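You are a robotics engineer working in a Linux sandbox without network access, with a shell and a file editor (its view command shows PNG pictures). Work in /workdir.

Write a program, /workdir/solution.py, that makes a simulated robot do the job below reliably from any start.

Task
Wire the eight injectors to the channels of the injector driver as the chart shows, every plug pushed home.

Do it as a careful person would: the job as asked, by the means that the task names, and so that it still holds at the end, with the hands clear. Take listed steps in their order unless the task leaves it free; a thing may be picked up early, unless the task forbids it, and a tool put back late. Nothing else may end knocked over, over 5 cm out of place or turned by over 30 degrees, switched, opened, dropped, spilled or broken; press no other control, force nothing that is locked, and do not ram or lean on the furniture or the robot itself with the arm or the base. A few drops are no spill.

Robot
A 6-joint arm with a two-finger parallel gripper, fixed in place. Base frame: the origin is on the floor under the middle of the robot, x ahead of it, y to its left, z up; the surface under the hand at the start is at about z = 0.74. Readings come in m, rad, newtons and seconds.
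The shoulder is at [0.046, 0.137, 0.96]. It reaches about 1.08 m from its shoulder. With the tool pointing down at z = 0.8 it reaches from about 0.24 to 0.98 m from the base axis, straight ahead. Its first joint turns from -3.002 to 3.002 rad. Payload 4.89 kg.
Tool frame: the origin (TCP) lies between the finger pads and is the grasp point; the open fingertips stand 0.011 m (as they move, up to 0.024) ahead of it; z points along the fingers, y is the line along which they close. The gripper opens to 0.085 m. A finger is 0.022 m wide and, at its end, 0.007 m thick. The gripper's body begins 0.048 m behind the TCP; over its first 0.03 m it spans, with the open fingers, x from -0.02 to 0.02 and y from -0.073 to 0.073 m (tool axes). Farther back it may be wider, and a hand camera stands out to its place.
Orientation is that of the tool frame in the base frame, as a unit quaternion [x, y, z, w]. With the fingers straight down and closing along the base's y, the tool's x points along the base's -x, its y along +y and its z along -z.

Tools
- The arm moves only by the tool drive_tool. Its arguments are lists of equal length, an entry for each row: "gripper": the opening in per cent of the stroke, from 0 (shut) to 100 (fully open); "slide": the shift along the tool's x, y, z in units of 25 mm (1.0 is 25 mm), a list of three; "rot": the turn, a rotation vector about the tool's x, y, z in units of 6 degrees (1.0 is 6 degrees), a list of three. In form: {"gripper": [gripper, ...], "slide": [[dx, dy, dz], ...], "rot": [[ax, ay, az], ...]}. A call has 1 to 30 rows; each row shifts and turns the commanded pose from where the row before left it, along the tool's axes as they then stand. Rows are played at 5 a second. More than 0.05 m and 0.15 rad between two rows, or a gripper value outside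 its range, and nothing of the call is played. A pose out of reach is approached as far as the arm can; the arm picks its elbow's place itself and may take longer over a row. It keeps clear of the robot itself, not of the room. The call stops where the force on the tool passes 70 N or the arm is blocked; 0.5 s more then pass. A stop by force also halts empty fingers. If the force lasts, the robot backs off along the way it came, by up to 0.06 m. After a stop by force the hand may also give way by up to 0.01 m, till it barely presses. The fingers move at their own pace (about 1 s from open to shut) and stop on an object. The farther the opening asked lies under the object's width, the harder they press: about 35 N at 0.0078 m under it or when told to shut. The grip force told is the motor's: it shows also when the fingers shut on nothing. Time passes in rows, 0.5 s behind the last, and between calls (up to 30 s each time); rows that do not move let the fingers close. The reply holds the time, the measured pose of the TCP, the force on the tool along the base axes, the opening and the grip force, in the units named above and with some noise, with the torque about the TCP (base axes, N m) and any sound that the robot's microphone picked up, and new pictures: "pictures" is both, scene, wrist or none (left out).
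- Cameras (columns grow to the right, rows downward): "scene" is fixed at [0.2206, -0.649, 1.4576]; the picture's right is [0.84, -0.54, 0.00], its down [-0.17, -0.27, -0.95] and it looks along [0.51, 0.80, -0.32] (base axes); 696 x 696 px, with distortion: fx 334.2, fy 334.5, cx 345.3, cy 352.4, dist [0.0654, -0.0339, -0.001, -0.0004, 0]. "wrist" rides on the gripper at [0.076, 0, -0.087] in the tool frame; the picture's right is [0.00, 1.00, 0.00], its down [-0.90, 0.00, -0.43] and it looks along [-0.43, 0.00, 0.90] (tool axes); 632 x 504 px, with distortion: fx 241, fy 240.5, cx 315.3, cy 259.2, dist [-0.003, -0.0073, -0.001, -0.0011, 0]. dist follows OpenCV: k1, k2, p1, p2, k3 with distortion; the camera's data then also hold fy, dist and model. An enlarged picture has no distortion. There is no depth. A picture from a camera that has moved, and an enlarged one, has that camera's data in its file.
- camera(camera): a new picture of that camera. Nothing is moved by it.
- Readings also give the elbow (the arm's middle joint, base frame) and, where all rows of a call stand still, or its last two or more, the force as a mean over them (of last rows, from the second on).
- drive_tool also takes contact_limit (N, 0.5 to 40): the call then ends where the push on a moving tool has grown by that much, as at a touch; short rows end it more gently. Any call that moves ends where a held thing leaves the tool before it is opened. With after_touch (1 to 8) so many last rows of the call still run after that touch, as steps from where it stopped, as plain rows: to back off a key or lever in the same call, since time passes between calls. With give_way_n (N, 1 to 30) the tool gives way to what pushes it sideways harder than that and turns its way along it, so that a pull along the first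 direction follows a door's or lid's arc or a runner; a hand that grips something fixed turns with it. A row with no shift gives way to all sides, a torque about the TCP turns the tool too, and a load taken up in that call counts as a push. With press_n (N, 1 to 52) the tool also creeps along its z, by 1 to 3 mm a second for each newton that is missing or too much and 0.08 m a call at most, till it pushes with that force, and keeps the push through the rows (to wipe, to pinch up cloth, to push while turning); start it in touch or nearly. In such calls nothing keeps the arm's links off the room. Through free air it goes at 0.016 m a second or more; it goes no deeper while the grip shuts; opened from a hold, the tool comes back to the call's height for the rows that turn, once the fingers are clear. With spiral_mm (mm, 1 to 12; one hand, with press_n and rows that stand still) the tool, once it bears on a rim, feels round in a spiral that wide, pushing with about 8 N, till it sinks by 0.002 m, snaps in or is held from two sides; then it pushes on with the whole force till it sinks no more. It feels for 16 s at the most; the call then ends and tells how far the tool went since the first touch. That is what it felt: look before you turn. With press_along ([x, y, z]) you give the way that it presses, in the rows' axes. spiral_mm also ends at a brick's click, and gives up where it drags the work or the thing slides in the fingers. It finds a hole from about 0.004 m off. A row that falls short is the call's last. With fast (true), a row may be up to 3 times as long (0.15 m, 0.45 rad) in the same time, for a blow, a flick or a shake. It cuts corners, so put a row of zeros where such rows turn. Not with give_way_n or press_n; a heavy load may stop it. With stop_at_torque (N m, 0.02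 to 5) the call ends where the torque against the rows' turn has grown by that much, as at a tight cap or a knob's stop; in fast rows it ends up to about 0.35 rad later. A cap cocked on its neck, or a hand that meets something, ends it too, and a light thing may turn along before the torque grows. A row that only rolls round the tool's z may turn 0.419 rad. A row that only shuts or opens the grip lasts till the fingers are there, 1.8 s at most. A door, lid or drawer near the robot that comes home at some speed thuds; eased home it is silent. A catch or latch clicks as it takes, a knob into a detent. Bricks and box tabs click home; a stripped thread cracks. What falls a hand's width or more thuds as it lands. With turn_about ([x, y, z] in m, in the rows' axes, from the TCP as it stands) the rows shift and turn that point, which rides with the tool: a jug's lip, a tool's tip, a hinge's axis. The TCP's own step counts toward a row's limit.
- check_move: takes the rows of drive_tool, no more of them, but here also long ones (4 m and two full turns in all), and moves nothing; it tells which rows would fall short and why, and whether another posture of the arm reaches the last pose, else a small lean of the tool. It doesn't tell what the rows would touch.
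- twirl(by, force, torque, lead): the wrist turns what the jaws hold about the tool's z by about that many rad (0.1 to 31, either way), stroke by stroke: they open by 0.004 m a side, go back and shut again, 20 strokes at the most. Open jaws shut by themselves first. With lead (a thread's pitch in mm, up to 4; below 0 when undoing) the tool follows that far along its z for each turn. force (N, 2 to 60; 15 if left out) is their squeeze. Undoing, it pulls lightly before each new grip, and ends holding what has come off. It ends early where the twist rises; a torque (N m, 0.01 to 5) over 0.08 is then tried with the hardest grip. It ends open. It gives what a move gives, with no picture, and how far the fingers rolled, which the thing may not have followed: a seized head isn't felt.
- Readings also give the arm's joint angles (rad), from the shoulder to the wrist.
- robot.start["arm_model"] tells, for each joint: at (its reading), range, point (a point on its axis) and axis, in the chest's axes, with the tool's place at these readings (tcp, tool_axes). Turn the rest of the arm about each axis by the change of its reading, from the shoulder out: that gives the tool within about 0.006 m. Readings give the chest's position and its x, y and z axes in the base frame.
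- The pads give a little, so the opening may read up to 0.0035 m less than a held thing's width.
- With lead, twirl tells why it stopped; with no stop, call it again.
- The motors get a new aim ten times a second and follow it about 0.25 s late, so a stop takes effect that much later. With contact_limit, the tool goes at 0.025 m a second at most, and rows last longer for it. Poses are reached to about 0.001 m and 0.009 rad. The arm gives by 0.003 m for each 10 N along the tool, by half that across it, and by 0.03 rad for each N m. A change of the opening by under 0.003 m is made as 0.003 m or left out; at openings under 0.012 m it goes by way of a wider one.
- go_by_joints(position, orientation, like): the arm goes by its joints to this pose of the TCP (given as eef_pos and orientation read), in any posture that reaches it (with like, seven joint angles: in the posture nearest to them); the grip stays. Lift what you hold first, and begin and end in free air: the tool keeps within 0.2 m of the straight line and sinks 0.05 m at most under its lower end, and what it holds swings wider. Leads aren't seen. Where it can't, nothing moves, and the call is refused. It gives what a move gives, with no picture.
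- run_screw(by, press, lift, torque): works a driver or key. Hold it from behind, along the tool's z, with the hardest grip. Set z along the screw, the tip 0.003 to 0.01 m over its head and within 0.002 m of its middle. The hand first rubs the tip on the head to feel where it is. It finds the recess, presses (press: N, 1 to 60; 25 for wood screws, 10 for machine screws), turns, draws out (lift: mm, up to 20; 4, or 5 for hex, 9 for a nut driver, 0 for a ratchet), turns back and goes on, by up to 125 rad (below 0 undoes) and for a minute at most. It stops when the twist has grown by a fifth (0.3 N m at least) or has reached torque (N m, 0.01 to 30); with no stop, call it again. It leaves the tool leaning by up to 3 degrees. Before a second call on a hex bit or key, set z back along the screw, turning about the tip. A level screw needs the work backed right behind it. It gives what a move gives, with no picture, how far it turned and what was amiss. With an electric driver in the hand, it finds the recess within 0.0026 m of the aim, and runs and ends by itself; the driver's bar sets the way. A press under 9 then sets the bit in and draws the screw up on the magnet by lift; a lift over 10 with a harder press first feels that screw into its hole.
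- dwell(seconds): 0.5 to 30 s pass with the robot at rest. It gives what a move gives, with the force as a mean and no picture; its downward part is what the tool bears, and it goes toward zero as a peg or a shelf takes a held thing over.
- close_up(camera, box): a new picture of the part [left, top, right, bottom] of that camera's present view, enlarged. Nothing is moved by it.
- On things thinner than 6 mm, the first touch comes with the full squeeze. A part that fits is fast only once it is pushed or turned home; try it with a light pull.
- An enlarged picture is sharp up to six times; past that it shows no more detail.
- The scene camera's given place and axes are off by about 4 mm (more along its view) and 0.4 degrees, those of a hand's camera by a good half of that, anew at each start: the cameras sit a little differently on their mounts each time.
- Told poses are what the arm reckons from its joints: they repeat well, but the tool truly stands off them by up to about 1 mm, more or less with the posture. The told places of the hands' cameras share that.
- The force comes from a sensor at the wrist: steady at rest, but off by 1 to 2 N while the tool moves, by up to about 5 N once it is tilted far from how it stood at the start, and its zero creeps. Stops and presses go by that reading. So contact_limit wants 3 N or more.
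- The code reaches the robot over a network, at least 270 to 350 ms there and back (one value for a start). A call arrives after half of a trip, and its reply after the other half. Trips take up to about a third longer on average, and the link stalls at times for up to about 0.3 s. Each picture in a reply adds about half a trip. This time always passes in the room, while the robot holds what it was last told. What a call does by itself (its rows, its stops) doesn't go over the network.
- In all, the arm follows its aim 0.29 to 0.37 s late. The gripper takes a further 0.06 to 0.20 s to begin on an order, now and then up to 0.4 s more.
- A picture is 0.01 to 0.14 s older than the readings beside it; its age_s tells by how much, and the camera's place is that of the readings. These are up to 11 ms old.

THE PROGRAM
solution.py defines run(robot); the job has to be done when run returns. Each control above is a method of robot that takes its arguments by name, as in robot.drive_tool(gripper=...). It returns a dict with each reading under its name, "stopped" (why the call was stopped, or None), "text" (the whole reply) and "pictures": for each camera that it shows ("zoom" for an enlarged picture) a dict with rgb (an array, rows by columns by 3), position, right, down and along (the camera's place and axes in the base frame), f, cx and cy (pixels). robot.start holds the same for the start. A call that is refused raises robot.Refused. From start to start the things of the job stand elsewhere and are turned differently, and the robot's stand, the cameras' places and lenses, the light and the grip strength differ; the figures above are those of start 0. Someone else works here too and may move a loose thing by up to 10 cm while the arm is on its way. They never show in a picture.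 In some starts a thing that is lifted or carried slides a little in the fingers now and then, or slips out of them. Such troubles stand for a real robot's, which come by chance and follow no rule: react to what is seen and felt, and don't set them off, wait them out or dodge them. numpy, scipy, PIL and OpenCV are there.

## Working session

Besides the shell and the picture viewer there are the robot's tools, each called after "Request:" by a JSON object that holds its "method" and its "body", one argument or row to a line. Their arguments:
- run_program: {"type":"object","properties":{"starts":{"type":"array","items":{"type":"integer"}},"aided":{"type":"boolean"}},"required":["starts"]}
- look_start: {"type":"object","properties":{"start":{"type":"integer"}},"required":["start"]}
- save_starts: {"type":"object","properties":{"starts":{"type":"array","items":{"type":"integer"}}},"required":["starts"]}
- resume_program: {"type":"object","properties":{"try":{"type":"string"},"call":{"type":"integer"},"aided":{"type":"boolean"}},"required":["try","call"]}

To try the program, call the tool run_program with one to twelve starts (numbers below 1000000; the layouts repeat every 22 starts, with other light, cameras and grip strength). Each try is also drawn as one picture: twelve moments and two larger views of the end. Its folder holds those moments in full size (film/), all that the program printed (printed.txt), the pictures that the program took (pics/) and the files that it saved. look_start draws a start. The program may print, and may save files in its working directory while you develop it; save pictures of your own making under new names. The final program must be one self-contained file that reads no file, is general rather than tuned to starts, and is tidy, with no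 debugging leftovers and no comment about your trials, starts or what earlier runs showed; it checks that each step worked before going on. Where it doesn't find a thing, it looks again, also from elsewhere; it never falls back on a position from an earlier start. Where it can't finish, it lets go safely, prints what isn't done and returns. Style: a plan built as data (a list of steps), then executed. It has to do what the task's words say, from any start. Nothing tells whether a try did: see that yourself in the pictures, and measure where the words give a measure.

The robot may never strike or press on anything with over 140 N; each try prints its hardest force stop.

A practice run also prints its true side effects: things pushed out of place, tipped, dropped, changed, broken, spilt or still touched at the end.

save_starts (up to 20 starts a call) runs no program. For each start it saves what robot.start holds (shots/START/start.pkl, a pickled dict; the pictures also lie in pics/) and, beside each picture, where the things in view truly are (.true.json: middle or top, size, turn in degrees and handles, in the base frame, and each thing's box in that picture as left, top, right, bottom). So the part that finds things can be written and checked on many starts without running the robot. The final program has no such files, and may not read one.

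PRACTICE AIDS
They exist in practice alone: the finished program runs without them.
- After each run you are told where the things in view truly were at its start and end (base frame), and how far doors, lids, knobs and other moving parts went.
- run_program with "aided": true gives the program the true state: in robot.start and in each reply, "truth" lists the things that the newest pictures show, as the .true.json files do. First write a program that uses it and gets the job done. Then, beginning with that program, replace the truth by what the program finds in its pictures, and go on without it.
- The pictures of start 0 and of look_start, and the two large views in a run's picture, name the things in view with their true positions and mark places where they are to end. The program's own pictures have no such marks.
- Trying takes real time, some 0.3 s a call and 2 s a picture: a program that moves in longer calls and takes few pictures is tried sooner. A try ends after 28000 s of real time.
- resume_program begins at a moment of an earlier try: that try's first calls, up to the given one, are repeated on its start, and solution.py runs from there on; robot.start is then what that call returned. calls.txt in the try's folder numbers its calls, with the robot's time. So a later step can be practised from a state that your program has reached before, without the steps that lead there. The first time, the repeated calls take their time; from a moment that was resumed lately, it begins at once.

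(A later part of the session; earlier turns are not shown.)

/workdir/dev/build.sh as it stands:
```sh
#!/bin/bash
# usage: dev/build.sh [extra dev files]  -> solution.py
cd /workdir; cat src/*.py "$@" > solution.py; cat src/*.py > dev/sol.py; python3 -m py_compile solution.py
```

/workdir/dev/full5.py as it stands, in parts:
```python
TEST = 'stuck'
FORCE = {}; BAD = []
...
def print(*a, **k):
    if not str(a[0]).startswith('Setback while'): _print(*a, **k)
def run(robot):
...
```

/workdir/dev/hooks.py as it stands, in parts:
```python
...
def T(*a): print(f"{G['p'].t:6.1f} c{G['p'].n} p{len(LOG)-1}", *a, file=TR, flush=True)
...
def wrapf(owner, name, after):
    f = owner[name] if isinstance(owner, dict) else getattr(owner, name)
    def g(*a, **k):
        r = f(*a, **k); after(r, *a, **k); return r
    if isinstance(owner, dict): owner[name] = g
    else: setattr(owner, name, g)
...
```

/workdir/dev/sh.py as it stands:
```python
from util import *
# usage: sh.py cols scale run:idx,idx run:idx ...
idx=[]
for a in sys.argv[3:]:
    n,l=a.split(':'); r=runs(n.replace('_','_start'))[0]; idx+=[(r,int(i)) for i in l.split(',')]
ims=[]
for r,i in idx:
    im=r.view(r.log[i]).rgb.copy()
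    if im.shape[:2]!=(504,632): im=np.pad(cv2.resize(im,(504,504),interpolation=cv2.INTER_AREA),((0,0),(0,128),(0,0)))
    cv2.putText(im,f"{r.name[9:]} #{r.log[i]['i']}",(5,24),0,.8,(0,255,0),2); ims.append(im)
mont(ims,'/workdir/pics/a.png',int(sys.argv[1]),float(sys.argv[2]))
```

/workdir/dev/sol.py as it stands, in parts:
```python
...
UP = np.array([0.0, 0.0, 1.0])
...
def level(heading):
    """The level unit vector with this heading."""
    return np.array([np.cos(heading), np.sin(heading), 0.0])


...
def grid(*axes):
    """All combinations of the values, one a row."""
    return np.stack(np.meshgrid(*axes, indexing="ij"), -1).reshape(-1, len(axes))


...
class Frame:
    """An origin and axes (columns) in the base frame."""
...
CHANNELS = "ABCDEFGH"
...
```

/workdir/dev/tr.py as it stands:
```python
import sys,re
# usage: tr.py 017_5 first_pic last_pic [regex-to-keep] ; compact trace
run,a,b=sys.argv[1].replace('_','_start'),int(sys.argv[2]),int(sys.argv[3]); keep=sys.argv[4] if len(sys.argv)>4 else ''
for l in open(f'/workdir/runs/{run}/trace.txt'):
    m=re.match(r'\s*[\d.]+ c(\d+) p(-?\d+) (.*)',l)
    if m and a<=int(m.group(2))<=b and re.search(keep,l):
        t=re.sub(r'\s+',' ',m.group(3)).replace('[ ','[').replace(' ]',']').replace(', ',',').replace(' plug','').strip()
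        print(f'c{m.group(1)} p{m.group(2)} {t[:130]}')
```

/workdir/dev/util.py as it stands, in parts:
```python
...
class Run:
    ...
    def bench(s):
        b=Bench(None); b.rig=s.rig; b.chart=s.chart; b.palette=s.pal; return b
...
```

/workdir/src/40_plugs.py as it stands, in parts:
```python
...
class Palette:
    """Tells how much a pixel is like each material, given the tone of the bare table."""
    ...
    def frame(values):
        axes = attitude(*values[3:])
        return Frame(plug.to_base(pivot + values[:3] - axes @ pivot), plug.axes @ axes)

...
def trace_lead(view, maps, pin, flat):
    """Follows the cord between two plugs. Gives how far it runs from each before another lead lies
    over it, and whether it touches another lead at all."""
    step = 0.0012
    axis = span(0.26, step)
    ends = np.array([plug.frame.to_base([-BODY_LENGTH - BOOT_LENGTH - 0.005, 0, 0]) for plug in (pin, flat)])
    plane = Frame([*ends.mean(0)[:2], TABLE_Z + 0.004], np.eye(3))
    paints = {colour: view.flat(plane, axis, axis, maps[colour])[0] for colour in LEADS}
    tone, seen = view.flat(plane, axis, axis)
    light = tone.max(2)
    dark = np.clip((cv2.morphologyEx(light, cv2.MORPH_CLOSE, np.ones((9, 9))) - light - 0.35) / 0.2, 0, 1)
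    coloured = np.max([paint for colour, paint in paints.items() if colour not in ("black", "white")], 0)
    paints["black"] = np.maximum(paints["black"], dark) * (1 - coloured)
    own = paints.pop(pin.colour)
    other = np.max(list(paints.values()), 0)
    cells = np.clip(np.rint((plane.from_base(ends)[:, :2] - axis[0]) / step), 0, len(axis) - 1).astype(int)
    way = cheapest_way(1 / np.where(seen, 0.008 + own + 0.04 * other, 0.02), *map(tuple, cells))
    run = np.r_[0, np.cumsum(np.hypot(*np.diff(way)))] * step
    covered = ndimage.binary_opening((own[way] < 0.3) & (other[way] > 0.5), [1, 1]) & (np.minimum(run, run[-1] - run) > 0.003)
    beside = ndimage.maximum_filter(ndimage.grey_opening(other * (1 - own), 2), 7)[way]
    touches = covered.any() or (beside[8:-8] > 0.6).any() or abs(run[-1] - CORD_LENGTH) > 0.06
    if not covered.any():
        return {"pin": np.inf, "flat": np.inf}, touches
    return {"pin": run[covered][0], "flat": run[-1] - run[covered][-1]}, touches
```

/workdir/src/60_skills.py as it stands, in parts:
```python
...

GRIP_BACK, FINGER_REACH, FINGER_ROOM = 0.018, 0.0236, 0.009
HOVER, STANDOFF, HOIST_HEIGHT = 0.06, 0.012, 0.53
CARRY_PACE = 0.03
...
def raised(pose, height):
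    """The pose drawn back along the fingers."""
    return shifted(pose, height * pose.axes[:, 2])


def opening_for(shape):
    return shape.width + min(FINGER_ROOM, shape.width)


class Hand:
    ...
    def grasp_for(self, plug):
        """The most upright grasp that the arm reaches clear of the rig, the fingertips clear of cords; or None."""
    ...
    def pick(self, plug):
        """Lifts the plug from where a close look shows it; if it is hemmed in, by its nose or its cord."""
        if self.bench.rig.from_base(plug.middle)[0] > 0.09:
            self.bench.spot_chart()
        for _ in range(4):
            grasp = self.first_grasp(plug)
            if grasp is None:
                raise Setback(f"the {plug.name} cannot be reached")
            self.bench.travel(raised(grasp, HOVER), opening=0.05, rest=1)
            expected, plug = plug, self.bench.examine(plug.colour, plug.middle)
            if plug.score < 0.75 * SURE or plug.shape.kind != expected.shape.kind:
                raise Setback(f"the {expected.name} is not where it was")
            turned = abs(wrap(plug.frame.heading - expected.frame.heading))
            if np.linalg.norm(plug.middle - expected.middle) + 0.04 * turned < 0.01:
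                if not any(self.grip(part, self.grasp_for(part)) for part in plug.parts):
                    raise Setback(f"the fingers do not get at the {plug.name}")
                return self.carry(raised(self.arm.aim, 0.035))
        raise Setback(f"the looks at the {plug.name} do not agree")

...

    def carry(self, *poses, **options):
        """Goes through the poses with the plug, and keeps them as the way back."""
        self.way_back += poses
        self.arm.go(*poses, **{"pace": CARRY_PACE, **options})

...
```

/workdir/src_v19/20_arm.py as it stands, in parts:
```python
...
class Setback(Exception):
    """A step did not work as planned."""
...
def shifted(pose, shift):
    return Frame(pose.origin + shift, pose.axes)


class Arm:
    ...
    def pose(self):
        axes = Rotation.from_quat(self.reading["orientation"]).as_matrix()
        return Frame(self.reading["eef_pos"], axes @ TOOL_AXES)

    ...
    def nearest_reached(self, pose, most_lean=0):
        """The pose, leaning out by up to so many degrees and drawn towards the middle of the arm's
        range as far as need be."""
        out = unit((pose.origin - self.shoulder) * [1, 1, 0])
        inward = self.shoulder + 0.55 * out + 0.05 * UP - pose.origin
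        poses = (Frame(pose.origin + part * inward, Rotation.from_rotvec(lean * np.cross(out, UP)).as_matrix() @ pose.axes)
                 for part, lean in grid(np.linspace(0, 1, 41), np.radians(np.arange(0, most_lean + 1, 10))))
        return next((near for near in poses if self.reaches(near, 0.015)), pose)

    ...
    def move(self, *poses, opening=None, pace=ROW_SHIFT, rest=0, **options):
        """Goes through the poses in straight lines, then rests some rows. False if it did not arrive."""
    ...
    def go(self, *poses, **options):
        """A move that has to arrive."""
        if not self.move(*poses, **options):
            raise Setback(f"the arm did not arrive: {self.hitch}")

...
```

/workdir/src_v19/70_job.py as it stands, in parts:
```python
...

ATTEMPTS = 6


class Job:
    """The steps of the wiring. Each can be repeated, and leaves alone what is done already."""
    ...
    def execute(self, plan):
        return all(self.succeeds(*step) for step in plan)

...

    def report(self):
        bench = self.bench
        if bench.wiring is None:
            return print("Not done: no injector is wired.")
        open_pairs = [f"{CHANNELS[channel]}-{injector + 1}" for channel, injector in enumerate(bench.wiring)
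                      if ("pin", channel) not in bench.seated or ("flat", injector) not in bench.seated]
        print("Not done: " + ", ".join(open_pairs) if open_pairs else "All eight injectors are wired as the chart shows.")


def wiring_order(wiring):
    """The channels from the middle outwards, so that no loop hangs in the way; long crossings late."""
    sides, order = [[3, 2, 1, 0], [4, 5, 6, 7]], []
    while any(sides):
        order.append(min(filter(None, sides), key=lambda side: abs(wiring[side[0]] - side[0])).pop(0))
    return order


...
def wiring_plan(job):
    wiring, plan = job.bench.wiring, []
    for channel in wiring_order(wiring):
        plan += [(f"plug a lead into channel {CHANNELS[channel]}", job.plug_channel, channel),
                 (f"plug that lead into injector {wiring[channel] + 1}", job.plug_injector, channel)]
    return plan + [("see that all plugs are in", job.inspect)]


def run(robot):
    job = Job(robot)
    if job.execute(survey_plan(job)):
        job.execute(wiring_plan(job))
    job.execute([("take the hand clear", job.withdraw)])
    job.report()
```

```bash
cd /workdir && python3 - <<'EOF'
def sub(p, old, new):
    s=open(p).read(); assert s.count(old)==1, (p, old); open(p,'w').write(s.replace(old,new))
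sub('src/20_arm.py','''        poses = (Frame(pose.origin + part * inward, Rotation.from_rotvec(lean * np.cross(out, UP)).as_matrix() @ pose.axes)
                 for part, lean in grid(np.linspace(0, 1, 41), np.radians(np.arange(0, most_lean + 1, 10))))
''','''        leans = Rotation.from_rotvec(np.outer(np.arange(0, most_lean + 1, 10), np.cross(out, UP)), degrees=True)
        poses = (Frame(pose.origin + part * inward, lean @ pose.axes)
                 for part in np.linspace(0, 1, 41) for lean in leans.as_matrix())
''')
sub('src/40_plugs.py','''    covered = ndimage.binary_opening((own[way] < 0.3) & (other[way] > 0.5), [1, 1]) & (np.minimum(run, run[-1] - run) > 0.003)
''','''    covered = ndimage.binary_opening((own[way] < 0.3) & (other[way] > 0.5), [1, 1])
    covered &= np.minimum(run, run[-1] - run) > 0.003
''')
sub('src/60_skills.py','''for part in plug.parts):
                    raise Setback(f"the fingers do not''','''for part in plug.parts):
                    self.rake(plug)
                    raise Setback(f"the fingers do not''')
sub('src/60_skills.py','''    def carry(self, *poses, **options):
''','''    def rake(self, plug):
        """Slides the open fingers along the plug from its front, to push away what lies against it."""
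        arm, stroke = self.arm, RAKE_LENGTH * level(plug.frame.heading)
        start = self.grasp_for(replace(plug, frame=shifted(plug.frame, 0.75 * stroke)))
        if start is not None:
            arm.go(raised(start, 0.025), opening=opening_for(plug.shape), pace=0.02)
            if arm.move(start, contact_limit=8):
                arm.move(shifted(start, -stroke), contact_limit=8)
            arm.move(raised(arm.aim, 0.025))

    def carry(self, *poses, **options):
''')
sub('src/60_skills.py','''GRIP_BACK, FINGER_REACH, FINGER_ROOM = 0.018, 0.0236, 0.009
''','''GRIP_BACK, FINGER_REACH, FINGER_ROOM, RAKE_LENGTH = 0.018, 0.0236, 0.009, 0.05
''')
sub('src/70_job.py','ATTEMPTS = 6\n','ATTEMPTS, ROUNDS = 6, 2\n')
s=open('src/70_job.py').read()
old=s[s.index('    def report(self):'):s.index('def wiring_order')]
sub('src/70_job.py',old,'''    def open_pairs(self):
        """The chart's connections that are not made yet."""
        seated = self.bench.seated
        return [f"{CHANNELS[channel]}-{injector + 1}" for channel, injector in enumerate(self.bench.wiring)
                if ("pin", channel) not in seated or ("flat", injector) not in seated]

    def report(self):
        if self.bench.wiring is None:
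            print("Not done: no injector is wired.")
        elif self.open_pairs():
            print("Not done: " + ", ".join(self.open_pairs()))
        else:
            print("All eight injectors are wired as the chart shows.")


''')
sub('src/70_job.py','''        job.execute(wiring_plan(job))
''','''        for _ in range(ROUNDS):
            if job.open_pairs():
                job.execute(wiring_plan(job))
''')
EOF
cat > dev/mkresume.py <<'EOF'
# usage: mkresume.py 019_15 CALL "seated-dict-literal" "statements"  -> dev/resume.py (append after full5.py)
import sys, pickle, base64, json, glob, numpy as np
from PIL import Image
name=sys.argv[1].replace('_','_start'); call=int(sys.argv[2]); k=name.split('start')[1]
L=pickle.load(open(f'/workdir/runs/{name}/log.pkl','rb')); st=pickle.load(open(f'/workdir/shots/{k}/start.pkl','rb'))
def plain(v):
    if isinstance(v,dict): return {a:plain(b) for a,b in v.items() if a not in('rgb','truth','text')}
    if isinstance(v,(list,tuple)): return [plain(b) for b in v]
    return v.tolist() if hasattr(v,'tolist') else v
D=plain(dict(start=st,rig=L['rig'],chart=L['chart'],wood=L['wood'],offset=L['log'][-3]['offset']))
open('/workdir/dev/resume.py','w').write(f'''
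D = {D!r}
def _run(robot):
    now = robot.start; robot.start = D['start']; robot.start['pictures']['wrist']['rgb'] = np.zeros((504, 632, 3))
    job = Job(robot); G['job'] = job; arm, b, hand = job.arm, job.bench, job.hand
    arm.reading = now; arm.aim = arm.pose; arm.opening = arm.width; arm.camera_offset = np.array(D['offset'])
    b.rig, b.chart, b.palette = Frame(*D['rig']), Frame(*D['chart']), Palette(np.array(D['wood'])); b.wiring = [0, 1, 6, 2, 3, 4, 5, 7]
    for c, colour in {sys.argv[3]}.items():
        b.seated['pin', CHANNELS.index(c[0])] = colour
        if len(c) == 1: b.seated['flat', b.wiring[CHANNELS.index(c)]] = colour
    {sys.argv[4]}
''')
EOF
sed -i "s/^TEST = 'stuck'/TEST = ''/" dev/full5.py; cat >> dev/hooks.py <<'EOF'
wrapf(Hand, 'rake', lambda r, self, plug: T('  RAKED', plug.name))
EOF
grep -n "218" runs/019_start15/calls.txt | head -3
python3 dev/mkresume.py 019_15 218 "dict(D='blue',E='purple',F='white')" "job.execute([('g', job.plug_channel, 6)])" && dev/build.sh dev/hooks.py dev/full5.py dev/resume.py && echo built
```

```text
218:218 378.8 s drive_tool
built
```

Request:
{"method": "resume_program", "body": {
  "try": "019_start15",
  "call": 218
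}}

```text
start 15: the program ran to its end; ended at 512 s after 70 calls; force stops 0; side effects: none; picture: runs/020_start15/film.png
truly, at the start (base frame, m): red injector lead middle [0.107, 0.617, 0.743]; red pin plug middle [0.103, 0.504, 0.746], turned -170.0 degrees; red flat plug middle [0.144, 0.513, 0.746], turned -172.0 degrees; blue injector lead middle [0.071, 0.631, 0.745]; blue pin plug middle [0.169, 0.575, 0.747], turned -109.0 degrees; blue flat plug middle [0.181, 0.614, 0.747], turned -110.0 degrees; yellow injector lead middle [0.123, 0.752, 0.743]; yellow pin plug middle [0.196, 0.665, 0.746], turned -129.0 degrees; yellow flat plug middle [0.22, 0.7, 0.746], turned -129.0 degrees; green injector lead middle [0.198, 0.821, 0.743]; green pin plug middle [0.273, 0.735, 0.746], turned -128.0 degrees; green flat plug middle [0.297, 0.77, 0.746], turned -128.0 degrees; white injector lead middle [0.549, 0.129, 0.745]; white pin plug middle [0.434, 0.124, 0.747], turned 86.0 degrees; white flat plug middle [0.445, 0.164, 0.747], turned 80.0 degrees; orange injector lead middle [0.531, 0.14, 0.744]
truly, at the end (base frame, m): red injector lead middle [0.098, 0.615, 0.743]; red pin plug middle [0.103, 0.503, 0.746], turned -164.0 degrees; red flat plug middle [0.144, 0.513, 0.746], turned -165.0 degrees; blue injector lead middle [0.259, 0.461, 0.818]; blue pin plug middle [0.332, 0.45, 0.77], turned -45.0 degrees; blue flat plug middle [0.361, 0.544, 0.886], turned -45.0 degrees; yellow injector lead middle [0.123, 0.752, 0.743]; yellow pin plug middle [0.196, 0.665, 0.746], turned -129.0 degrees; yellow flat plug middle [0.22, 0.7, 0.746], turned -129.0 degrees; green injector lead middle [0.198, 0.821, 0.743]; green pin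 plug middle [0.273, 0.735, 0.746], turned -128.0 degrees; green flat plug middle [0.297, 0.77, 0.746], turned -128.0 degrees; white injector lead middle [0.35, 0.36, 0.842]; white pin plug middle [0.397, 0.385, 0.77], turned -45.0 degrees; white flat plug middle [0.426, 0.479, 0.886], turned -45.0 degrees; orange injector lead middle [0.462, 0.199, 0.752]
snaps; 1; pops; 0; thuds; 0; chan G p5: the fingers do not get at the orange pin plug
```

```bash
cd /workdir && python3 dev/tr.py 020_15 3 60 'mv|STEP|grip|chose|SETB|RAKE|saw orange|snap' | cut -c1-110 | head -40; cd dev; python3 sh.py 3 0.75 020_15:5,7,9
```

```text
c6 p3 chose orange pin hoist
c10 p5 saw orange pin [-87,-209,6] 63 0.91
c12 p5 mv grip [-89,-214,37] 63 F [0.8,-0.1,0.1] w 22.3 stopped in row 1: the force on the tool changed by as 
c13 p5 grip orange pin False [-90,-216,54] 63 22.3
c15 p5 mv grip [-82,-200,38] 63 F [0.4,0.4,1.6] w 22.3 stopped in row 1: the force on the tool changed by as m
c16 p5 grip orange nose False [-84,-202,53] 63 22.3
c18 p5 mv grip [-105,-246,28] 63 F [1.0,-0.7,2.7] w 8.9 stopped in row 1: the force on the tool changed by as 
c19 p5 grip orange cord False [-108,-247,49] 63 8.9
c20 p5 mv rake [-74,-182,53] 63 F [0.8,-0.3,-0.1] w 21.6
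c21 p5 mv rake [-73,-180,29] 63 F [0.3,-0.0,0.5] w 21.6
c22 p5 mv rake [-95,-224,28] 63 F [0.9,0.2,0.4] w 21.6
c23 p5 mv rake [-96,-227,54] 63 F [0.5,-0.6,-0.3] w 21.6
c23 p5 RAKED orange pin
c23 p5 SETBACK the fingers do not get at the orange pin
c24 p6 STEP_channel G
c25 p6 mv climb [-96,-254,210] 63 F [-0.4,-0.6,0.0] w 21.6
c28 p8 saw orange flat [-58,-231,6] 29 0.92
c29 p9 saw orange pin [-88,-208,6] 64 0.9
c45 p23 chose orange pin hoist
c49 p25 saw orange pin [-88,-207,6] 64 0.91
c52 p25 grip orange pin True [-89,-212,29] 64 12.7
c54 p25 mv climb [-91,-253,210] 64 F [0.3,-0.3,-0.4] w 12.7
c55 p25 mv hoist_and_lay [-91,-253,530] 64 F [0.2,0.0,-0.5] w 12.7
c56 p25 mv hoist_and_lay [-81,-414,440] 70 F [0.5,0.1,-0.4] w 12.7
c57 p25 mv hoist_and_lay [-92,-199,58] 70 F [-0.1,0.0,0.6] w 12.7
c58 p25 mv bring_to_channel [-49,-116,52] 0 F [0.8,-0.6,-0.6] w 13.2
c63 p26 adv 7.0 [0.5 0.4 -1.2] [-18.3 2.2 1.2] 13.2 heard: snap
c67 p26 mv climb [-40,-255,210] -1 F [0.2,-0.2,-1.2] w 22.1
```

View /workdir/pics/a.png

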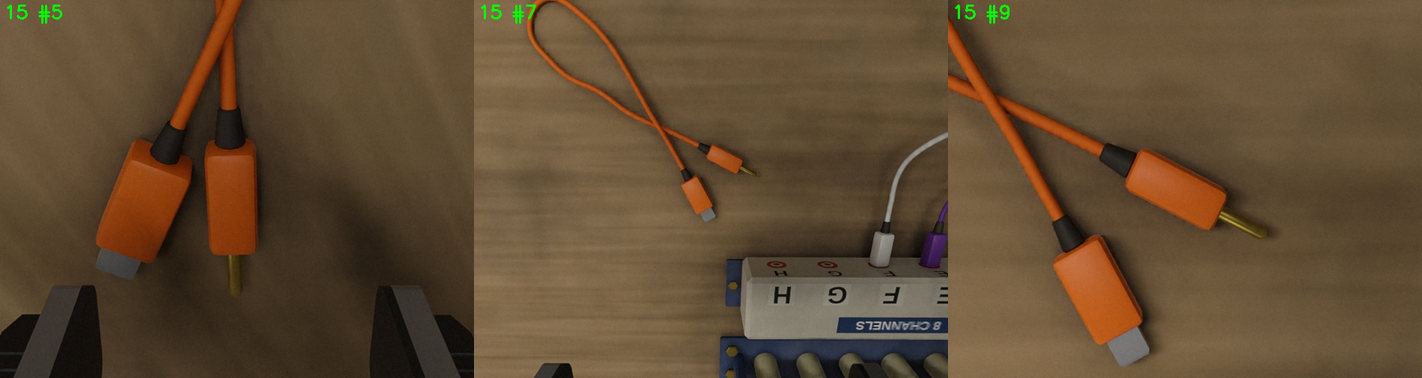

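```bash
cd /workdir && dev/build.sh dev/hooks.py dev/full5.py && rm -rf src_v21 && cp -r src src_v21; df -h /workdir | tail -1; du -sh runs
```

```text
/dev/vda        252G  2.4G   79G   3% /
812M	runs
```

Request:
{"method": "run_program", "body": {
  "starts": [110,111,112,113,114,115,116,117,118,119,120,121]
}}

```text
start 110: the program ran to its end; ended at 957 s after 493 calls; force stops 0; side effects: none; picture: runs/021_start110/film.png
truly, at the start (base frame, m): red injector lead middle [0.367, 0.504, 0.743]; red pin plug middle [0.399, 0.395, 0.746], turned -153.0 degrees; red flat plug middle [0.435, 0.417, 0.746], turned -153.0 degrees; blue injector lead middle [0.358, 0.68, 0.743]; blue pin plug middle [0.396, 0.573, 0.746], turned -150.0 degrees; blue flat plug middle [0.431, 0.597, 0.747], turned -150.0 degrees; yellow injector lead middle [0.413, 0.672, 0.744]; yellow pin plug middle [0.494, 0.592, 0.746], turned -124.0 degrees; yellow flat plug middle [0.515, 0.629, 0.746], turned -124.0 degrees; green injector lead middle [0.469, 0.769, 0.743]; green pin plug middle [0.533, 0.675, 0.746], turned -135.0 degrees; green flat plug middle [0.561, 0.707, 0.746], turned -135.0 degrees; white injector lead middle [0.775, -0.03, 0.743]; white pin plug middle [0.718, 0.069, 0.746], turned 19.0 degrees; white flat plug middle [0.759, 0.08, 0.746], turned 19.0 degrees; orange injector lead middle [0.809, 0.075, 0.743]
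truly, at the end (base frame, m): red injector lead middle [0.582, 0.377, 0.845]; red pin plug middle [0.615, 0.379, 0.77], turned -45.0 degrees; red flat plug middle [0.644, 0.473, 0.886], turned -45.0 degrees; blue injector lead middle [0.498, 0.441, 0.81]; blue pin plug middle [0.55, 0.444, 0.77], turned -45.0 degrees; blue flat plug middle [0.612, 0.506, 0.886], turned -45.0 degrees; yellow injector lead middle [0.48, 0.476, 0.819]; yellow pin plug middle [0.518, 0.477, 0.77], turned 135.0 degrees; yellow flat plug middle [0.579, 0.538, 0.886], turned 135.0 degrees; green injector lead middle [0.625, 0.313, 0.837]; green pin plug middle [0.583, 0.411, 0.77], turned -45.0 degrees; green flat plug middle [0.774, 0.343, 0.886], turned -45.0 degrees; white injector lead middle [0.614, 0.315, 0.842]; white pin plug middle [0.648, 0.346, 0.77], turned -45.0 degrees; white flat plug middle [0.677, 0.44, 0.886], turned -44.0 degrees; orange injector lead middle [0.632, 0.293, 0.845]
All eight injectors are wired as the chart shows.
snaps; 16; pops; 0; thuds; 1; chan B p123: the arm did not arrive: stopped in row 5: the held

start 111: the program ran to its end; ended at 1002 s after 485 calls; force stops 0; side effects: none; picture: runs/021_start111/film.png
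truly, at the start (base frame, m): red injector lead middle [0.274, 0.429, 0.743]; red pin plug middle [0.331, 0.331, 0.746], turned -139.0 degrees; red flat plug middle [0.361, 0.361, 0.746], turned -139.0 degrees; blue injector lead middle [0.255, 0.585, 0.743]; blue pin plug middle [0.338, 0.507, 0.746], turned -123.0 degrees; blue flat plug middle [0.358, 0.544, 0.746], turned -123.0 degrees; yellow injector lead middle [0.324, 0.681, 0.744]; yellow pin plug middle [0.379, 0.58, 0.746], turned -142.0 degrees; yellow flat plug middle [0.408, 0.611, 0.746], turned -141.0 degrees; green injector lead middle [0.374, 0.708, 0.744]; green pin plug middle [0.457, 0.633, 0.746], turned -124.0 degrees; green flat plug middle [0.477, 0.665, 0.746], turned -122.0 degrees; white injector lead middle [0.673, 0.021, 0.743]; white pin plug middle [0.595, 0.104, 0.746], turned 33.0 degrees; white flat plug middle [0.632, 0.124, 0.746], turned 33.0 degrees; orange injector lead middle [0.767, 0.059, 0.743]
truly, at the end (base frame, m): red injector lead middle [0.477, 0.342, 0.844]; red pin plug middle [0.509, 0.344, 0.77], turned -45.0 degrees; red flat plug middle [0.538, 0.438, 0.886], turned -45.0 degrees; blue injector lead middle [0.519, 0.278, 0.837]; blue pin plug middle [0.477, 0.376, 0.77], turned -45.0 degrees; blue flat plug middle [0.668, 0.308, 0.886], turned -45.0 degrees; yellow injector lead middle [0.356, 0.432, 0.832]; yellow pin plug middle [0.411, 0.441, 0.77], turned -45.0 degrees; yellow flat plug middle [0.473, 0.503, 0.886], turned -45.0 degrees; green injector lead middle [0.408, 0.393, 0.841]; green pin plug middle [0.444, 0.409, 0.77], turned -45.0 degrees; green flat plug middle [0.505, 0.47, 0.886], turned -45.0 degrees; white injector lead middle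 [0.51, 0.278, 0.84]; white pin plug middle [0.542, 0.311, 0.77], turned -45.0 degrees; white flat plug middle [0.571, 0.405, 0.886], turned -45.0 degrees; orange injector lead middle [0.528, 0.256, 0.846]
All eight injectors are wired as the chart shows.
snaps; 16; pops; 0; thuds; 0

start 112: the program ran to its end; ended at 841 s after 447 calls; force stops 0; side effects: none; picture: runs/021_start112/film.png
truly, at the start (base frame, m): red injector lead middle [0.314, 0.39, 0.743]; red pin plug middle [0.402, 0.318, 0.746], turned -119.0 degrees; red flat plug middle [0.419, 0.356, 0.746], turned -119.0 degrees; blue injector lead middle [0.397, 0.479, 0.743]; blue pin plug middle [0.452, 0.38, 0.746], turned -140.0 degrees; blue flat plug middle [0.482, 0.409, 0.746], turned -140.0 degrees; yellow injector lead middle [0.444, 0.658, 0.743]; yellow pin plug middle [0.479, 0.55, 0.746], turned -151.0 degrees; yellow flat plug middle [0.515, 0.573, 0.746], turned -151.0 degrees; green injector lead middle [0.508, 0.723, 0.743]; green pin plug middle [0.543, 0.615, 0.746], turned -151.0 degrees; green flat plug middle [0.579, 0.638, 0.746], turned -151.0 degrees; white injector lead middle [0.758, 0.046, 0.743]; white pin plug middle [0.668, 0.115, 0.746], turned 42.0 degrees; white flat plug middle [0.701, 0.141, 0.746], turned 42.0 degrees; orange injector lead middle [0.875, 0.031, 0.743]
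truly, at the end (base frame, m): red injector lead middle [0.564, 0.316, 0.844]; red pin plug middle [0.615, 0.308, 0.77], turned -45.0 degrees; red flat plug middle [0.644, 0.402, 0.886], turned -45.0 degrees; blue injector lead middle [0.625, 0.246, 0.841]; blue pin plug middle [0.583, 0.341, 0.77], turned -45.0 degrees; blue flat plug middle [0.774, 0.272, 0.886], turned -45.0 degrees; yellow injector lead middle [0.463, 0.396, 0.83]; yellow pin plug middle [0.518, 0.406, 0.77], turned -45.0 degrees; yellow flat plug middle [0.579, 0.467, 0.886], turned -45.0 degrees; green injector lead middle [0.517, 0.361, 0.828]; green pin plug middle [0.55, 0.373, 0.77], turned -45.0 degrees; green flat plug middle [0.612, 0.435, 0.886], turned -45.0 degrees; white injector lead middle [0.61, 0.248, 0.846]; white pin plug middle [0.648, 0.276, 0.77], turned -45.0 degrees; white flat plug middle [0.677, 0.37, 0.886], turned -45.0 degrees; orange injector lead middle [0.628, 0.226, 0.846]
All eight injectors are wired as the chart shows.
snaps; 16; pops; 0; thuds; 0

start 113: the program ran to its end; ended at 886 s after 457 calls; force stops 0; side effects: none; picture: runs/021_start113/film.png
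truly, at the start (base frame, m): red injector lead middle [0.366, 0.379, 0.744]; red pin plug middle [0.449, 0.298, 0.746], turned -103.0 degrees; red flat plug middle [0.455, 0.34, 0.746], turned -103.0 degrees; blue injector lead middle [0.28, 0.456, 0.743]; blue pin plug middle [0.342, 0.36, 0.746], turned -137.0 degrees; blue flat plug middle [0.37, 0.391, 0.746], turned -137.0 degrees; yellow injector lead middle [0.389, 0.623, 0.743]; yellow pin plug middle [0.432, 0.518, 0.746], turned -147.0 degrees; yellow flat plug middle [0.466, 0.544, 0.746], turned -147.0 degrees; green injector lead middle [0.482, 0.71, 0.743]; green pin plug middle [0.498, 0.598, 0.746], turned -161.0 degrees; green flat plug middle [0.537, 0.614, 0.746], turned -161.0 degrees; white injector lead middle [0.686, -0.046, 0.743]; white pin plug middle [0.617, 0.045, 0.746], turned 26.0 degrees; white flat plug middle [0.656, 0.061, 0.746], turned 26.0 degrees; orange injector lead middle [0.835, -0.052, 0.743]
truly, at the end (base frame, m): red injector lead middle [0.52, 0.333, 0.81]; red pin plug middle [0.58, 0.273, 0.77], turned -46.0 degrees; red flat plug middle [0.608, 0.367, 0.885], turned -48.0 degrees; blue injector lead middle [0.589, 0.212, 0.841]; blue pin plug middle [0.547, 0.305, 0.77], turned -45.0 degrees; blue flat plug middle [0.739, 0.237, 0.886], turned -46.0 degrees; yellow injector lead middle [0.49, 0.321, 0.841]; yellow pin plug middle [0.515, 0.338, 0.77], turned -45.0 degrees; yellow flat plug middle [0.576, 0.399, 0.886], turned -45.0 degrees; green injector lead middle [0.427, 0.361, 0.829]; green pin plug middle [0.482, 0.37, 0.77], turned -45.0 degrees; green flat plug middle [0.544, 0.432, 0.886], turned -45.0 degrees; white injector lead middle [0.575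, 0.213, 0.846]; white pin plug middle [0.612, 0.24, 0.77], turned -45.0 degrees; white flat plug middle [0.641, 0.334, 0.886], turned -45.0 degrees; orange injector lead middle [0.592, 0.191, 0.847]
All eight injectors are wired as the chart shows.
snaps; 16; pops; 0; thuds; 0

start 114: the program ran to its end; ended at 1085 s after 503 calls; force stops 0; side effects: none; picture: runs/021_start114/film.png
truly, at the start (base frame, m): red injector lead middle [0.253, 0.358, 0.743]; red pin plug middle [0.356, 0.312, 0.746], turned -103.0 degrees; red flat plug middle [0.363, 0.353, 0.746], turned -104.0 degrees; blue injector lead middle [0.312, 0.543, 0.743]; blue pin plug middle [0.383, 0.454, 0.746], turned -131.0 degrees; blue flat plug middle [0.408, 0.488, 0.746], turned -131.0 degrees; yellow injector lead middle [0.347, 0.631, 0.743]; yellow pin plug middle [0.417, 0.544, 0.746], turned -133.0 degrees; yellow flat plug middle [0.436, 0.567, 0.746], turned -135.0 degrees; green injector lead middle [0.376, 0.696, 0.743]; green pin plug middle [0.468, 0.631, 0.746], turned -116.0 degrees; green flat plug middle [0.483, 0.667, 0.746], turned -115.0 degrees; white injector lead middle [0.817, -0.019, 0.744]; white pin plug middle [0.704, 0.003, 0.746], turned 70.0 degrees; white flat plug middle [0.724, 0.036, 0.746], turned 70.0 degrees; orange injector lead middle [0.708, 0.031, 0.747]
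truly, at the end (base frame, m): red injector lead middle [0.487, 0.366, 0.792]; red pin plug middle [0.544, 0.308, 0.77], turned -46.0 degrees; red flat plug middle [0.572, 0.403, 0.885], turned -48.0 degrees; blue injector lead middle [0.554, 0.24, 0.838]; blue pin plug middle [0.512, 0.341, 0.77], turned -45.0 degrees; blue flat plug middle [0.704, 0.272, 0.886], turned -45.0 degrees; yellow injector lead middle [0.425, 0.362, 0.828]; yellow pin plug middle [0.479, 0.373, 0.77], turned -45.0 degrees; yellow flat plug middle [0.541, 0.435, 0.886], turned -45.0 degrees; green injector lead middle [0.396, 0.386, 0.844]; green pin plug middle [0.445, 0.403, 0.77], turned -44.0 degrees; green flat plug middle [0.508, 0.467, 0.886], turned -45.0 degrees; white injector lead middle [0.686, 0.122, 0.835]; white pin plug middle [0.674, 0.178, 0.77], turned 148.0 degrees; white flat plug middle [0.736, 0.24, 0.886], turned -45.0 degrees; orange injector lead middle [0.556, 0.249, 0.84]
All eight injectors are wired as the chart shows.
snaps; 16; pops; 0; thuds; 0

start 115: the program ran to its end; ended at 872 s after 451 calls; force stops 0; side effects: none; picture: runs/021_start115/film.png
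truly, at the start (base frame, m): red injector lead middle [0.24, 0.454, 0.743]; red pin plug middle [0.261, 0.341, 0.746], turned -160.0 degrees; red flat plug middle [0.299, 0.362, 0.746], turned -159.0 degrees; blue injector lead middle [0.248, 0.546, 0.743]; blue pin plug middle [0.321, 0.464, 0.746], turned -130.0 degrees; blue flat plug middle [0.337, 0.481, 0.746], turned -132.0 degrees; yellow injector lead middle [0.336, 0.62, 0.743]; yellow pin plug middle [0.402, 0.525, 0.746], turned -139.0 degrees; yellow flat plug middle [0.424, 0.559, 0.746], turned -133.0 degrees; green injector lead middle [0.379, 0.69, 0.743]; green pin plug middle [0.452, 0.606, 0.746], turned -130.0 degrees; green flat plug middle [0.474, 0.633, 0.746], turned -127.0 degrees; white injector lead middle [0.703, -0.097, 0.743]; white pin plug middle [0.649, 0.003, 0.746], turned 18.0 degrees; white flat plug middle [0.69, 0.013, 0.746], turned 18.0 degrees; orange injector lead middle [0.739, 0.009, 0.743]
truly, at the end (base frame, m): red injector lead middle [0.513, 0.278, 0.848]; red pin plug middle [0.544, 0.308, 0.77], turned -45.0 degrees; red flat plug middle [0.573, 0.402, 0.886], turned -44.0 degrees; blue injector lead middle [0.552, 0.242, 0.837]; blue pin plug middle [0.512, 0.341, 0.77], turned -45.0 degrees; blue flat plug middle [0.703, 0.272, 0.886], turned -45.0 degrees; yellow injector lead middle [0.43, 0.352, 0.844]; yellow pin plug middle [0.479, 0.373, 0.77], turned -45.0 degrees; yellow flat plug middle [0.541, 0.435, 0.886], turned -45.0 degrees; green injector lead middle [0.392, 0.397, 0.83]; green pin plug middle [0.447, 0.406, 0.77], turned -45.0 degrees; green flat plug middle [0.508, 0.467, 0.886], turned -45.0 degrees; white injector lead middle [0.514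, 0.271, 0.846]; white pin plug middle [0.576, 0.275, 0.77], turned -45.0 degrees; white flat plug middle [0.606, 0.37, 0.886], turned -45.0 degrees; orange injector lead middle [0.586, 0.214, 0.85]
All eight injectors are wired as the chart shows.
snaps; 16; pops; 0; thuds; 0

start 116: the program ran to its end; ended at 896 s after 431 calls; force stops 0; side effects: none; picture: runs/021_start116/film.png
truly, at the start (base frame, m): red injector lead middle [0.226, 0.431, 0.743]; red pin plug middle [0.335, 0.399, 0.746], turned -96.0 degrees; red flat plug middle [0.336, 0.441, 0.746], turned -96.0 degrees; blue injector lead middle [0.272, 0.666, 0.743]; blue pin plug middle [0.339, 0.574, 0.746], turned -133.0 degrees; blue flat plug middle [0.366, 0.607, 0.746], turned -133.0 degrees; yellow injector lead middle [0.359, 0.7, 0.743]; yellow pin plug middle [0.426, 0.608, 0.746], turned -133.0 degrees; yellow flat plug middle [0.453, 0.641, 0.746], turned -133.0 degrees; green injector lead middle [0.413, 0.795, 0.743]; green pin plug middle [0.476, 0.701, 0.746], turned -135.0 degrees; green flat plug middle [0.504, 0.732, 0.746], turned -135.0 degrees; white injector lead middle [0.693, 0.16, 0.743]; white pin plug middle [0.604, 0.213, 0.746], turned 67.0 degrees; white flat plug middle [0.623, 0.25, 0.746], turned 66.0 degrees; orange injector lead middle [0.795, 0.15, 0.743]
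truly, at the end (base frame, m): red injector lead middle [0.484, 0.439, 0.795]; red pin plug middle [0.544, 0.379, 0.77], turned -46.0 degrees; red flat plug middle [0.572, 0.473, 0.885], turned -48.0 degrees; blue injector lead middle [0.56, 0.311, 0.831]; blue pin plug middle [0.512, 0.411, 0.77], turned -45.0 degrees; blue flat plug middle [0.704, 0.343, 0.886], turned -45.0 degrees; yellow injector lead middle [0.453, 0.43, 0.84]; yellow pin plug middle [0.479, 0.444, 0.77], turned -45.0 degrees; yellow flat plug middle [0.541, 0.506, 0.885], turned -46.0 degrees; green injector lead middle [0.394, 0.461, 0.832]; green pin plug middle [0.447, 0.476, 0.77], turned -45.0 degrees; green flat plug middle [0.508, 0.538, 0.886], turned -45.0 degrees; white injector lead middle [0.544, 0.335, 0.823]; white pin plug middle [0.61, 0.314, 0.77], turned -45.0 degrees; white flat plug middle [0.639, 0.408, 0.886], turned -45.0 degrees; orange injector lead middle [0.553, 0.313, 0.839]
All eight injectors are wired as the chart shows.
snaps; 16; pops; 0; thuds; 0

start 117: the program ran to its end; ended at 948 s after 494 calls; force stops 0; side effects: none; picture: runs/021_start117/film.png
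truly, at the start (base frame, m): red injector lead middle [0.283, 0.34, 0.743]; red pin plug middle [0.363, 0.259, 0.746], turned -125.0 degrees; red flat plug middle [0.384, 0.295, 0.746], turned -125.0 degrees; blue injector lead middle [0.347, 0.515, 0.744]; blue pin plug middle [0.375, 0.402, 0.746], turned -158.0 degrees; blue flat plug middle [0.392, 0.42, 0.747], turned -167.0 degrees; yellow injector lead middle [0.399, 0.517, 0.744]; yellow pin plug middle [0.465, 0.425, 0.746], turned -135.0 degrees; yellow flat plug middle [0.492, 0.457, 0.746], turned -134.0 degrees; green injector lead middle [0.448, 0.617, 0.743]; green pin plug middle [0.494, 0.514, 0.746], turned -145.0 degrees; green flat plug middle [0.527, 0.54, 0.746], turned -145.0 degrees; white injector lead middle [0.708, -0.145, 0.743]; white pin plug middle [0.625, -0.067, 0.746], turned 36.0 degrees; white flat plug middle [0.661, -0.044, 0.746], turned 36.0 degrees; orange injector lead middle [0.779, -0.005, 0.743]
truly, at the end (base frame, m): red injector lead middle [0.548, 0.2, 0.844]; red pin plug middle [0.58, 0.202, 0.77], turned -45.0 degrees; red flat plug middle [0.609, 0.296, 0.886], turned -45.0 degrees; blue injector lead middle [0.427, 0.289, 0.835]; blue pin plug middle [0.482, 0.3, 0.77], turned -45.0 degrees; blue flat plug middle [0.544, 0.361, 0.886], turned -45.0 degrees; yellow injector lead middle [0.482, 0.249, 0.833]; yellow pin plug middle [0.515, 0.267, 0.77], turned -45.0 degrees; yellow flat plug middle [0.576, 0.329, 0.886], turned -45.0 degrees; green injector lead middle [0.59, 0.136, 0.837]; green pin plug middle [0.547, 0.235, 0.77], turned -45.0 degrees; green flat plug middle [0.739, 0.166, 0.886], turned -45.0 degrees; white injector lead middle [0.582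, 0.136, 0.839]; white pin plug middle [0.612, 0.17, 0.77], turned -45.0 degrees; white flat plug middle [0.641, 0.264, 0.886], turned -45.0 degrees; orange injector lead middle [0.6, 0.114, 0.846]
All eight injectors are wired as the chart shows.
snaps; 16; pops; 0; thuds; 0

start 118: the program ran to its end; ended at 1081 s after 578 calls; force stops 1, the hardest at 86 N; side effects: none; picture: runs/021_start118/film.png
truly, at the start (base frame, m): red injector lead middle [0.441, 0.352, 0.743]; red pin plug middle [0.457, 0.248, 0.746], turned -174.0 degrees; red flat plug middle [0.498, 0.255, 0.746], turned -174.0 degrees; blue injector lead middle [0.396, 0.505, 0.743]; blue pin plug middle [0.446, 0.403, 0.746], turned -143.0 degrees; blue flat plug middle [0.478, 0.431, 0.746], turned -143.0 degrees; yellow injector lead middle [0.471, 0.519, 0.743]; yellow pin plug middle [0.535, 0.425, 0.746], turned -135.0 degrees; yellow flat plug middle [0.563, 0.457, 0.746], turned -135.0 degrees; green injector lead middle [0.533, 0.586, 0.743]; green pin plug middle [0.591, 0.488, 0.746], turned -139.0 degrees; green flat plug middle [0.621, 0.518, 0.746], turned -139.0 degrees; white injector lead middle [0.81, -0.004, 0.743]; white pin plug middle [0.696, 0.004, 0.746], turned 75.0 degrees; white flat plug middle [0.71, 0.044, 0.746], turned 75.0 degrees; orange injector lead middle [0.882, -0.127, 0.743]
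truly, at the end (base frame, m): red injector lead middle [0.609, 0.175, 0.843]; red pin plug middle [0.65, 0.202, 0.77], turned -45.0 degrees; red flat plug middle [0.679, 0.296, 0.886], turned -45.0 degrees; blue injector lead middle [0.657, 0.137, 0.84]; blue pin plug middle [0.618, 0.235, 0.77], turned -45.0 degrees; blue flat plug middle [0.81, 0.166, 0.886], turned -45.0 degrees; yellow injector lead middle [0.533, 0.251, 0.842]; yellow pin plug middle [0.585, 0.267, 0.77], turned -45.0 degrees; yellow flat plug middle [0.647, 0.329, 0.886], turned -45.0 degrees; green injector lead middle [0.504, 0.278, 0.846]; green pin plug middle [0.553, 0.3, 0.77], turned -45.0 degrees; green flat plug middle [0.614, 0.361, 0.887], turned -45.0 degrees; white injector lead middle [0.642, 0.141, 0.841]; white pin plug middle [0.683, 0.17, 0.77], turned -45.0 degrees; white flat plug middle [0.712, 0.263, 0.886], turned -44.0 degrees; orange injector lead middle [0.666, 0.118, 0.846]
All eight injectors are wired as the chart shows.
snaps; 16; pops; 0; thuds; 0; chan H p126: the arm did not arrive: stopped in row 4: the forc; chan H p127: the arm did not arrive: it fell short

start 119: the program ran to its end; ended at 842 s after 437 calls; force stops 0; side effects: none; picture: runs/021_start119/film.png
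truly, at the start (base frame, m): red injector lead middle [0.428, 0.502, 0.743]; red pin plug middle [0.477, 0.4, 0.746], turned -144.0 degrees; red flat plug middle [0.509, 0.427, 0.746], turned -144.0 degrees; blue injector lead middle [0.45, 0.568, 0.743]; blue pin plug middle [0.514, 0.475, 0.746], turned -135.0 degrees; blue flat plug middle [0.542, 0.506, 0.746], turned -135.0 degrees; yellow injector lead middle [0.492, 0.63, 0.743]; yellow pin plug middle [0.563, 0.541, 0.746], turned -130.0 degrees; yellow flat plug middle [0.588, 0.575, 0.746], turned -130.0 degrees; green injector lead middle [0.541, 0.691, 0.743]; green pin plug middle [0.612, 0.602, 0.746], turned -131.0 degrees; green flat plug middle [0.637, 0.636, 0.746], turned -131.0 degrees; white injector lead middle [0.837, -0.026, 0.743]; white pin plug middle [0.787, 0.076, 0.746], turned 15.0 degrees; white flat plug middle [0.828, 0.084, 0.746], turned 15.0 degrees; orange injector lead middle [0.975, 0.021, 0.743]
truly, at the end (base frame, m): red injector lead middle [0.638, 0.298, 0.814]; red pin plug middle [0.686, 0.308, 0.77], turned -45.0 degrees; red flat plug middle [0.715, 0.402, 0.886], turned -45.0 degrees; blue injector lead middle [0.687, 0.249, 0.843]; blue pin plug middle [0.653, 0.341, 0.77], turned -45.0 degrees; blue flat plug middle [0.845, 0.272, 0.886], turned -45.0 degrees; yellow injector lead middle [0.572, 0.352, 0.844]; yellow pin plug middle [0.621, 0.373, 0.77], turned -45.0 degrees; yellow flat plug middle [0.682, 0.435, 0.886], turned -45.0 degrees; green injector lead middle [0.539, 0.385, 0.845]; green pin plug middle [0.588, 0.406, 0.77], turned -45.0 degrees; green flat plug middle [0.65, 0.467, 0.886], turned -45.0 degrees; white injector lead middle [0.673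, 0.25, 0.843]; white pin plug middle [0.718, 0.276, 0.77], turned -45.0 degrees; white flat plug middle [0.747, 0.37, 0.886], turned -45.0 degrees; orange injector lead middle [0.698, 0.227, 0.846]
All eight injectors are wired as the chart shows.
snaps; 16; pops; 0; thuds; 0

start 120: the program ran to its end; ended at 905 s after 489 calls; force stops 0; side effects: none; picture: runs/021_start120/film.png
truly, at the start (base frame, m): red injector lead middle [0.555, -0.06, 0.744]; red pin plug middle [0.46, -0.109, 0.746], turned 116.0 degrees; red flat plug middle [0.481, -0.145, 0.746], turned 116.0 degrees; blue injector lead middle [0.582, 0.035, 0.743]; blue pin plug middle [0.494, -0.036, 0.746], turned 140.0 degrees; blue flat plug middle [0.528, -0.061, 0.746], turned 140.0 degrees; yellow injector lead middle [0.733, -0.02, 0.743]; yellow pin plug middle [0.68, -0.121, 0.746], turned 163.0 degrees; yellow flat plug middle [0.721, -0.13, 0.746], turned 163.0 degrees; green injector lead middle [0.746, -0.253, 0.743]; green pin plug middle [0.712, -0.361, 0.746], turned 173.0 degrees; green flat plug middle [0.754, -0.363, 0.746], turned 173.0 degrees; white injector lead middle [0.173, -0.413, 0.743]; white pin plug middle [0.209, -0.306, 0.746], turned -29.0 degrees; white flat plug middle [0.244, -0.329, 0.746], turned -29.0 degrees; orange injector lead middle [0.15, -0.524, 0.743]
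truly, at the end (base frame, m): red injector lead middle [0.434, -0.223, 0.805]; red pin plug middle [0.45, -0.262, 0.77], turned -135.0 degrees; red flat plug middle [0.544, -0.29, 0.886], turned -135.0 degrees; blue injector lead middle [0.386, -0.264, 0.834]; blue pin plug middle [0.482, -0.229, 0.77], turned -135.0 degrees; blue flat plug middle [0.414, -0.421, 0.886], turned -135.0 degrees; yellow injector lead middle [0.5, -0.172, 0.84]; yellow pin plug middle [0.515, -0.197, 0.77], turned -135.0 degrees; yellow flat plug middle [0.576, -0.258, 0.886], turned -135.0 degrees; green injector lead middle [0.536, -0.11, 0.832]; green pin plug middle [0.547, -0.164, 0.77], turned -135.0 degrees; green flat plug middle [0.609, -0.226, 0.886], turned -135.0 degrees; white injector lead middle [0.27, -0.371, 0.844]; white pin plug middle [0.32, -0.392, 0.77], turned -135.0 degrees; white flat plug middle [0.381, -0.453, 0.886], turned -134.0 degrees; orange injector lead middle [0.381, -0.274, 0.835]
All eight injectors are wired as the chart shows.
snaps; 16; pops; 0; thuds; 1; chan E p30: the arm did not arrive: stopped in row 5: the held

start 121: the program ran to its end; ended at 855 s after 430 calls; force stops 0; side effects: none; picture: runs/021_start121/film.png
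truly, at the start (base frame, m): red injector lead middle [0.149, 0.479, 0.743]; red pin plug middle [0.234, 0.404, 0.746], turned -121.0 degrees; red flat plug middle [0.253, 0.441, 0.747], turned -120.0 degrees; blue injector lead middle [0.248, 0.458, 0.743]; blue pin plug middle [0.306, 0.361, 0.746], turned -139.0 degrees; blue flat plug middle [0.336, 0.391, 0.746], turned -139.0 degrees; yellow injector lead middle [0.272, 0.605, 0.743]; yellow pin plug middle [0.35, 0.522, 0.746], turned -126.0 degrees; yellow flat plug middle [0.372, 0.558, 0.746], turned -126.0 degrees; green injector lead middle [0.323, 0.676, 0.743]; green pin plug middle [0.426, 0.628, 0.746], turned -105.0 degrees; green flat plug middle [0.434, 0.669, 0.746], turned -105.0 degrees; white injector lead middle [0.663, 0.021, 0.743]; white pin plug middle [0.551, 0.045, 0.746], turned 68.0 degrees; white flat plug middle [0.57, 0.082, 0.746], turned 68.0 degrees; orange injector lead middle [0.758, 0.045, 0.743]
truly, at the end (base frame, m): red injector lead middle [0.429, 0.324, 0.816]; red pin plug middle [0.474, 0.308, 0.77], turned -45.0 degrees; red flat plug middle [0.503, 0.402, 0.886], turned -45.0 degrees; blue injector lead middle [0.48, 0.249, 0.844]; blue pin plug middle [0.441, 0.341, 0.77], turned -45.0 degrees; blue flat plug middle [0.633, 0.272, 0.886], turned -45.0 degrees; yellow injector lead middle [0.356, 0.357, 0.842]; yellow pin plug middle [0.409, 0.373, 0.77], turned -45.0 degrees; yellow flat plug middle [0.47, 0.435, 0.886], turned -45.0 degrees; green injector lead middle [0.324, 0.39, 0.843]; green pin plug middle [0.376, 0.406, 0.77], turned -45.0 degrees; green flat plug middle [0.437, 0.467, 0.886], turned -45.0 degrees; white injector lead middle [0.463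, 0.251, 0.847]; white pin plug middle [0.506, 0.275, 0.77], turned -45.0 degrees; white flat plug middle [0.535, 0.37, 0.886], turned -45.0 degrees; orange injector lead middle [0.483, 0.23, 0.847]
All eight injectors are wired as the chart shows.
snaps; 16; pops; 0; thuds; 0
```

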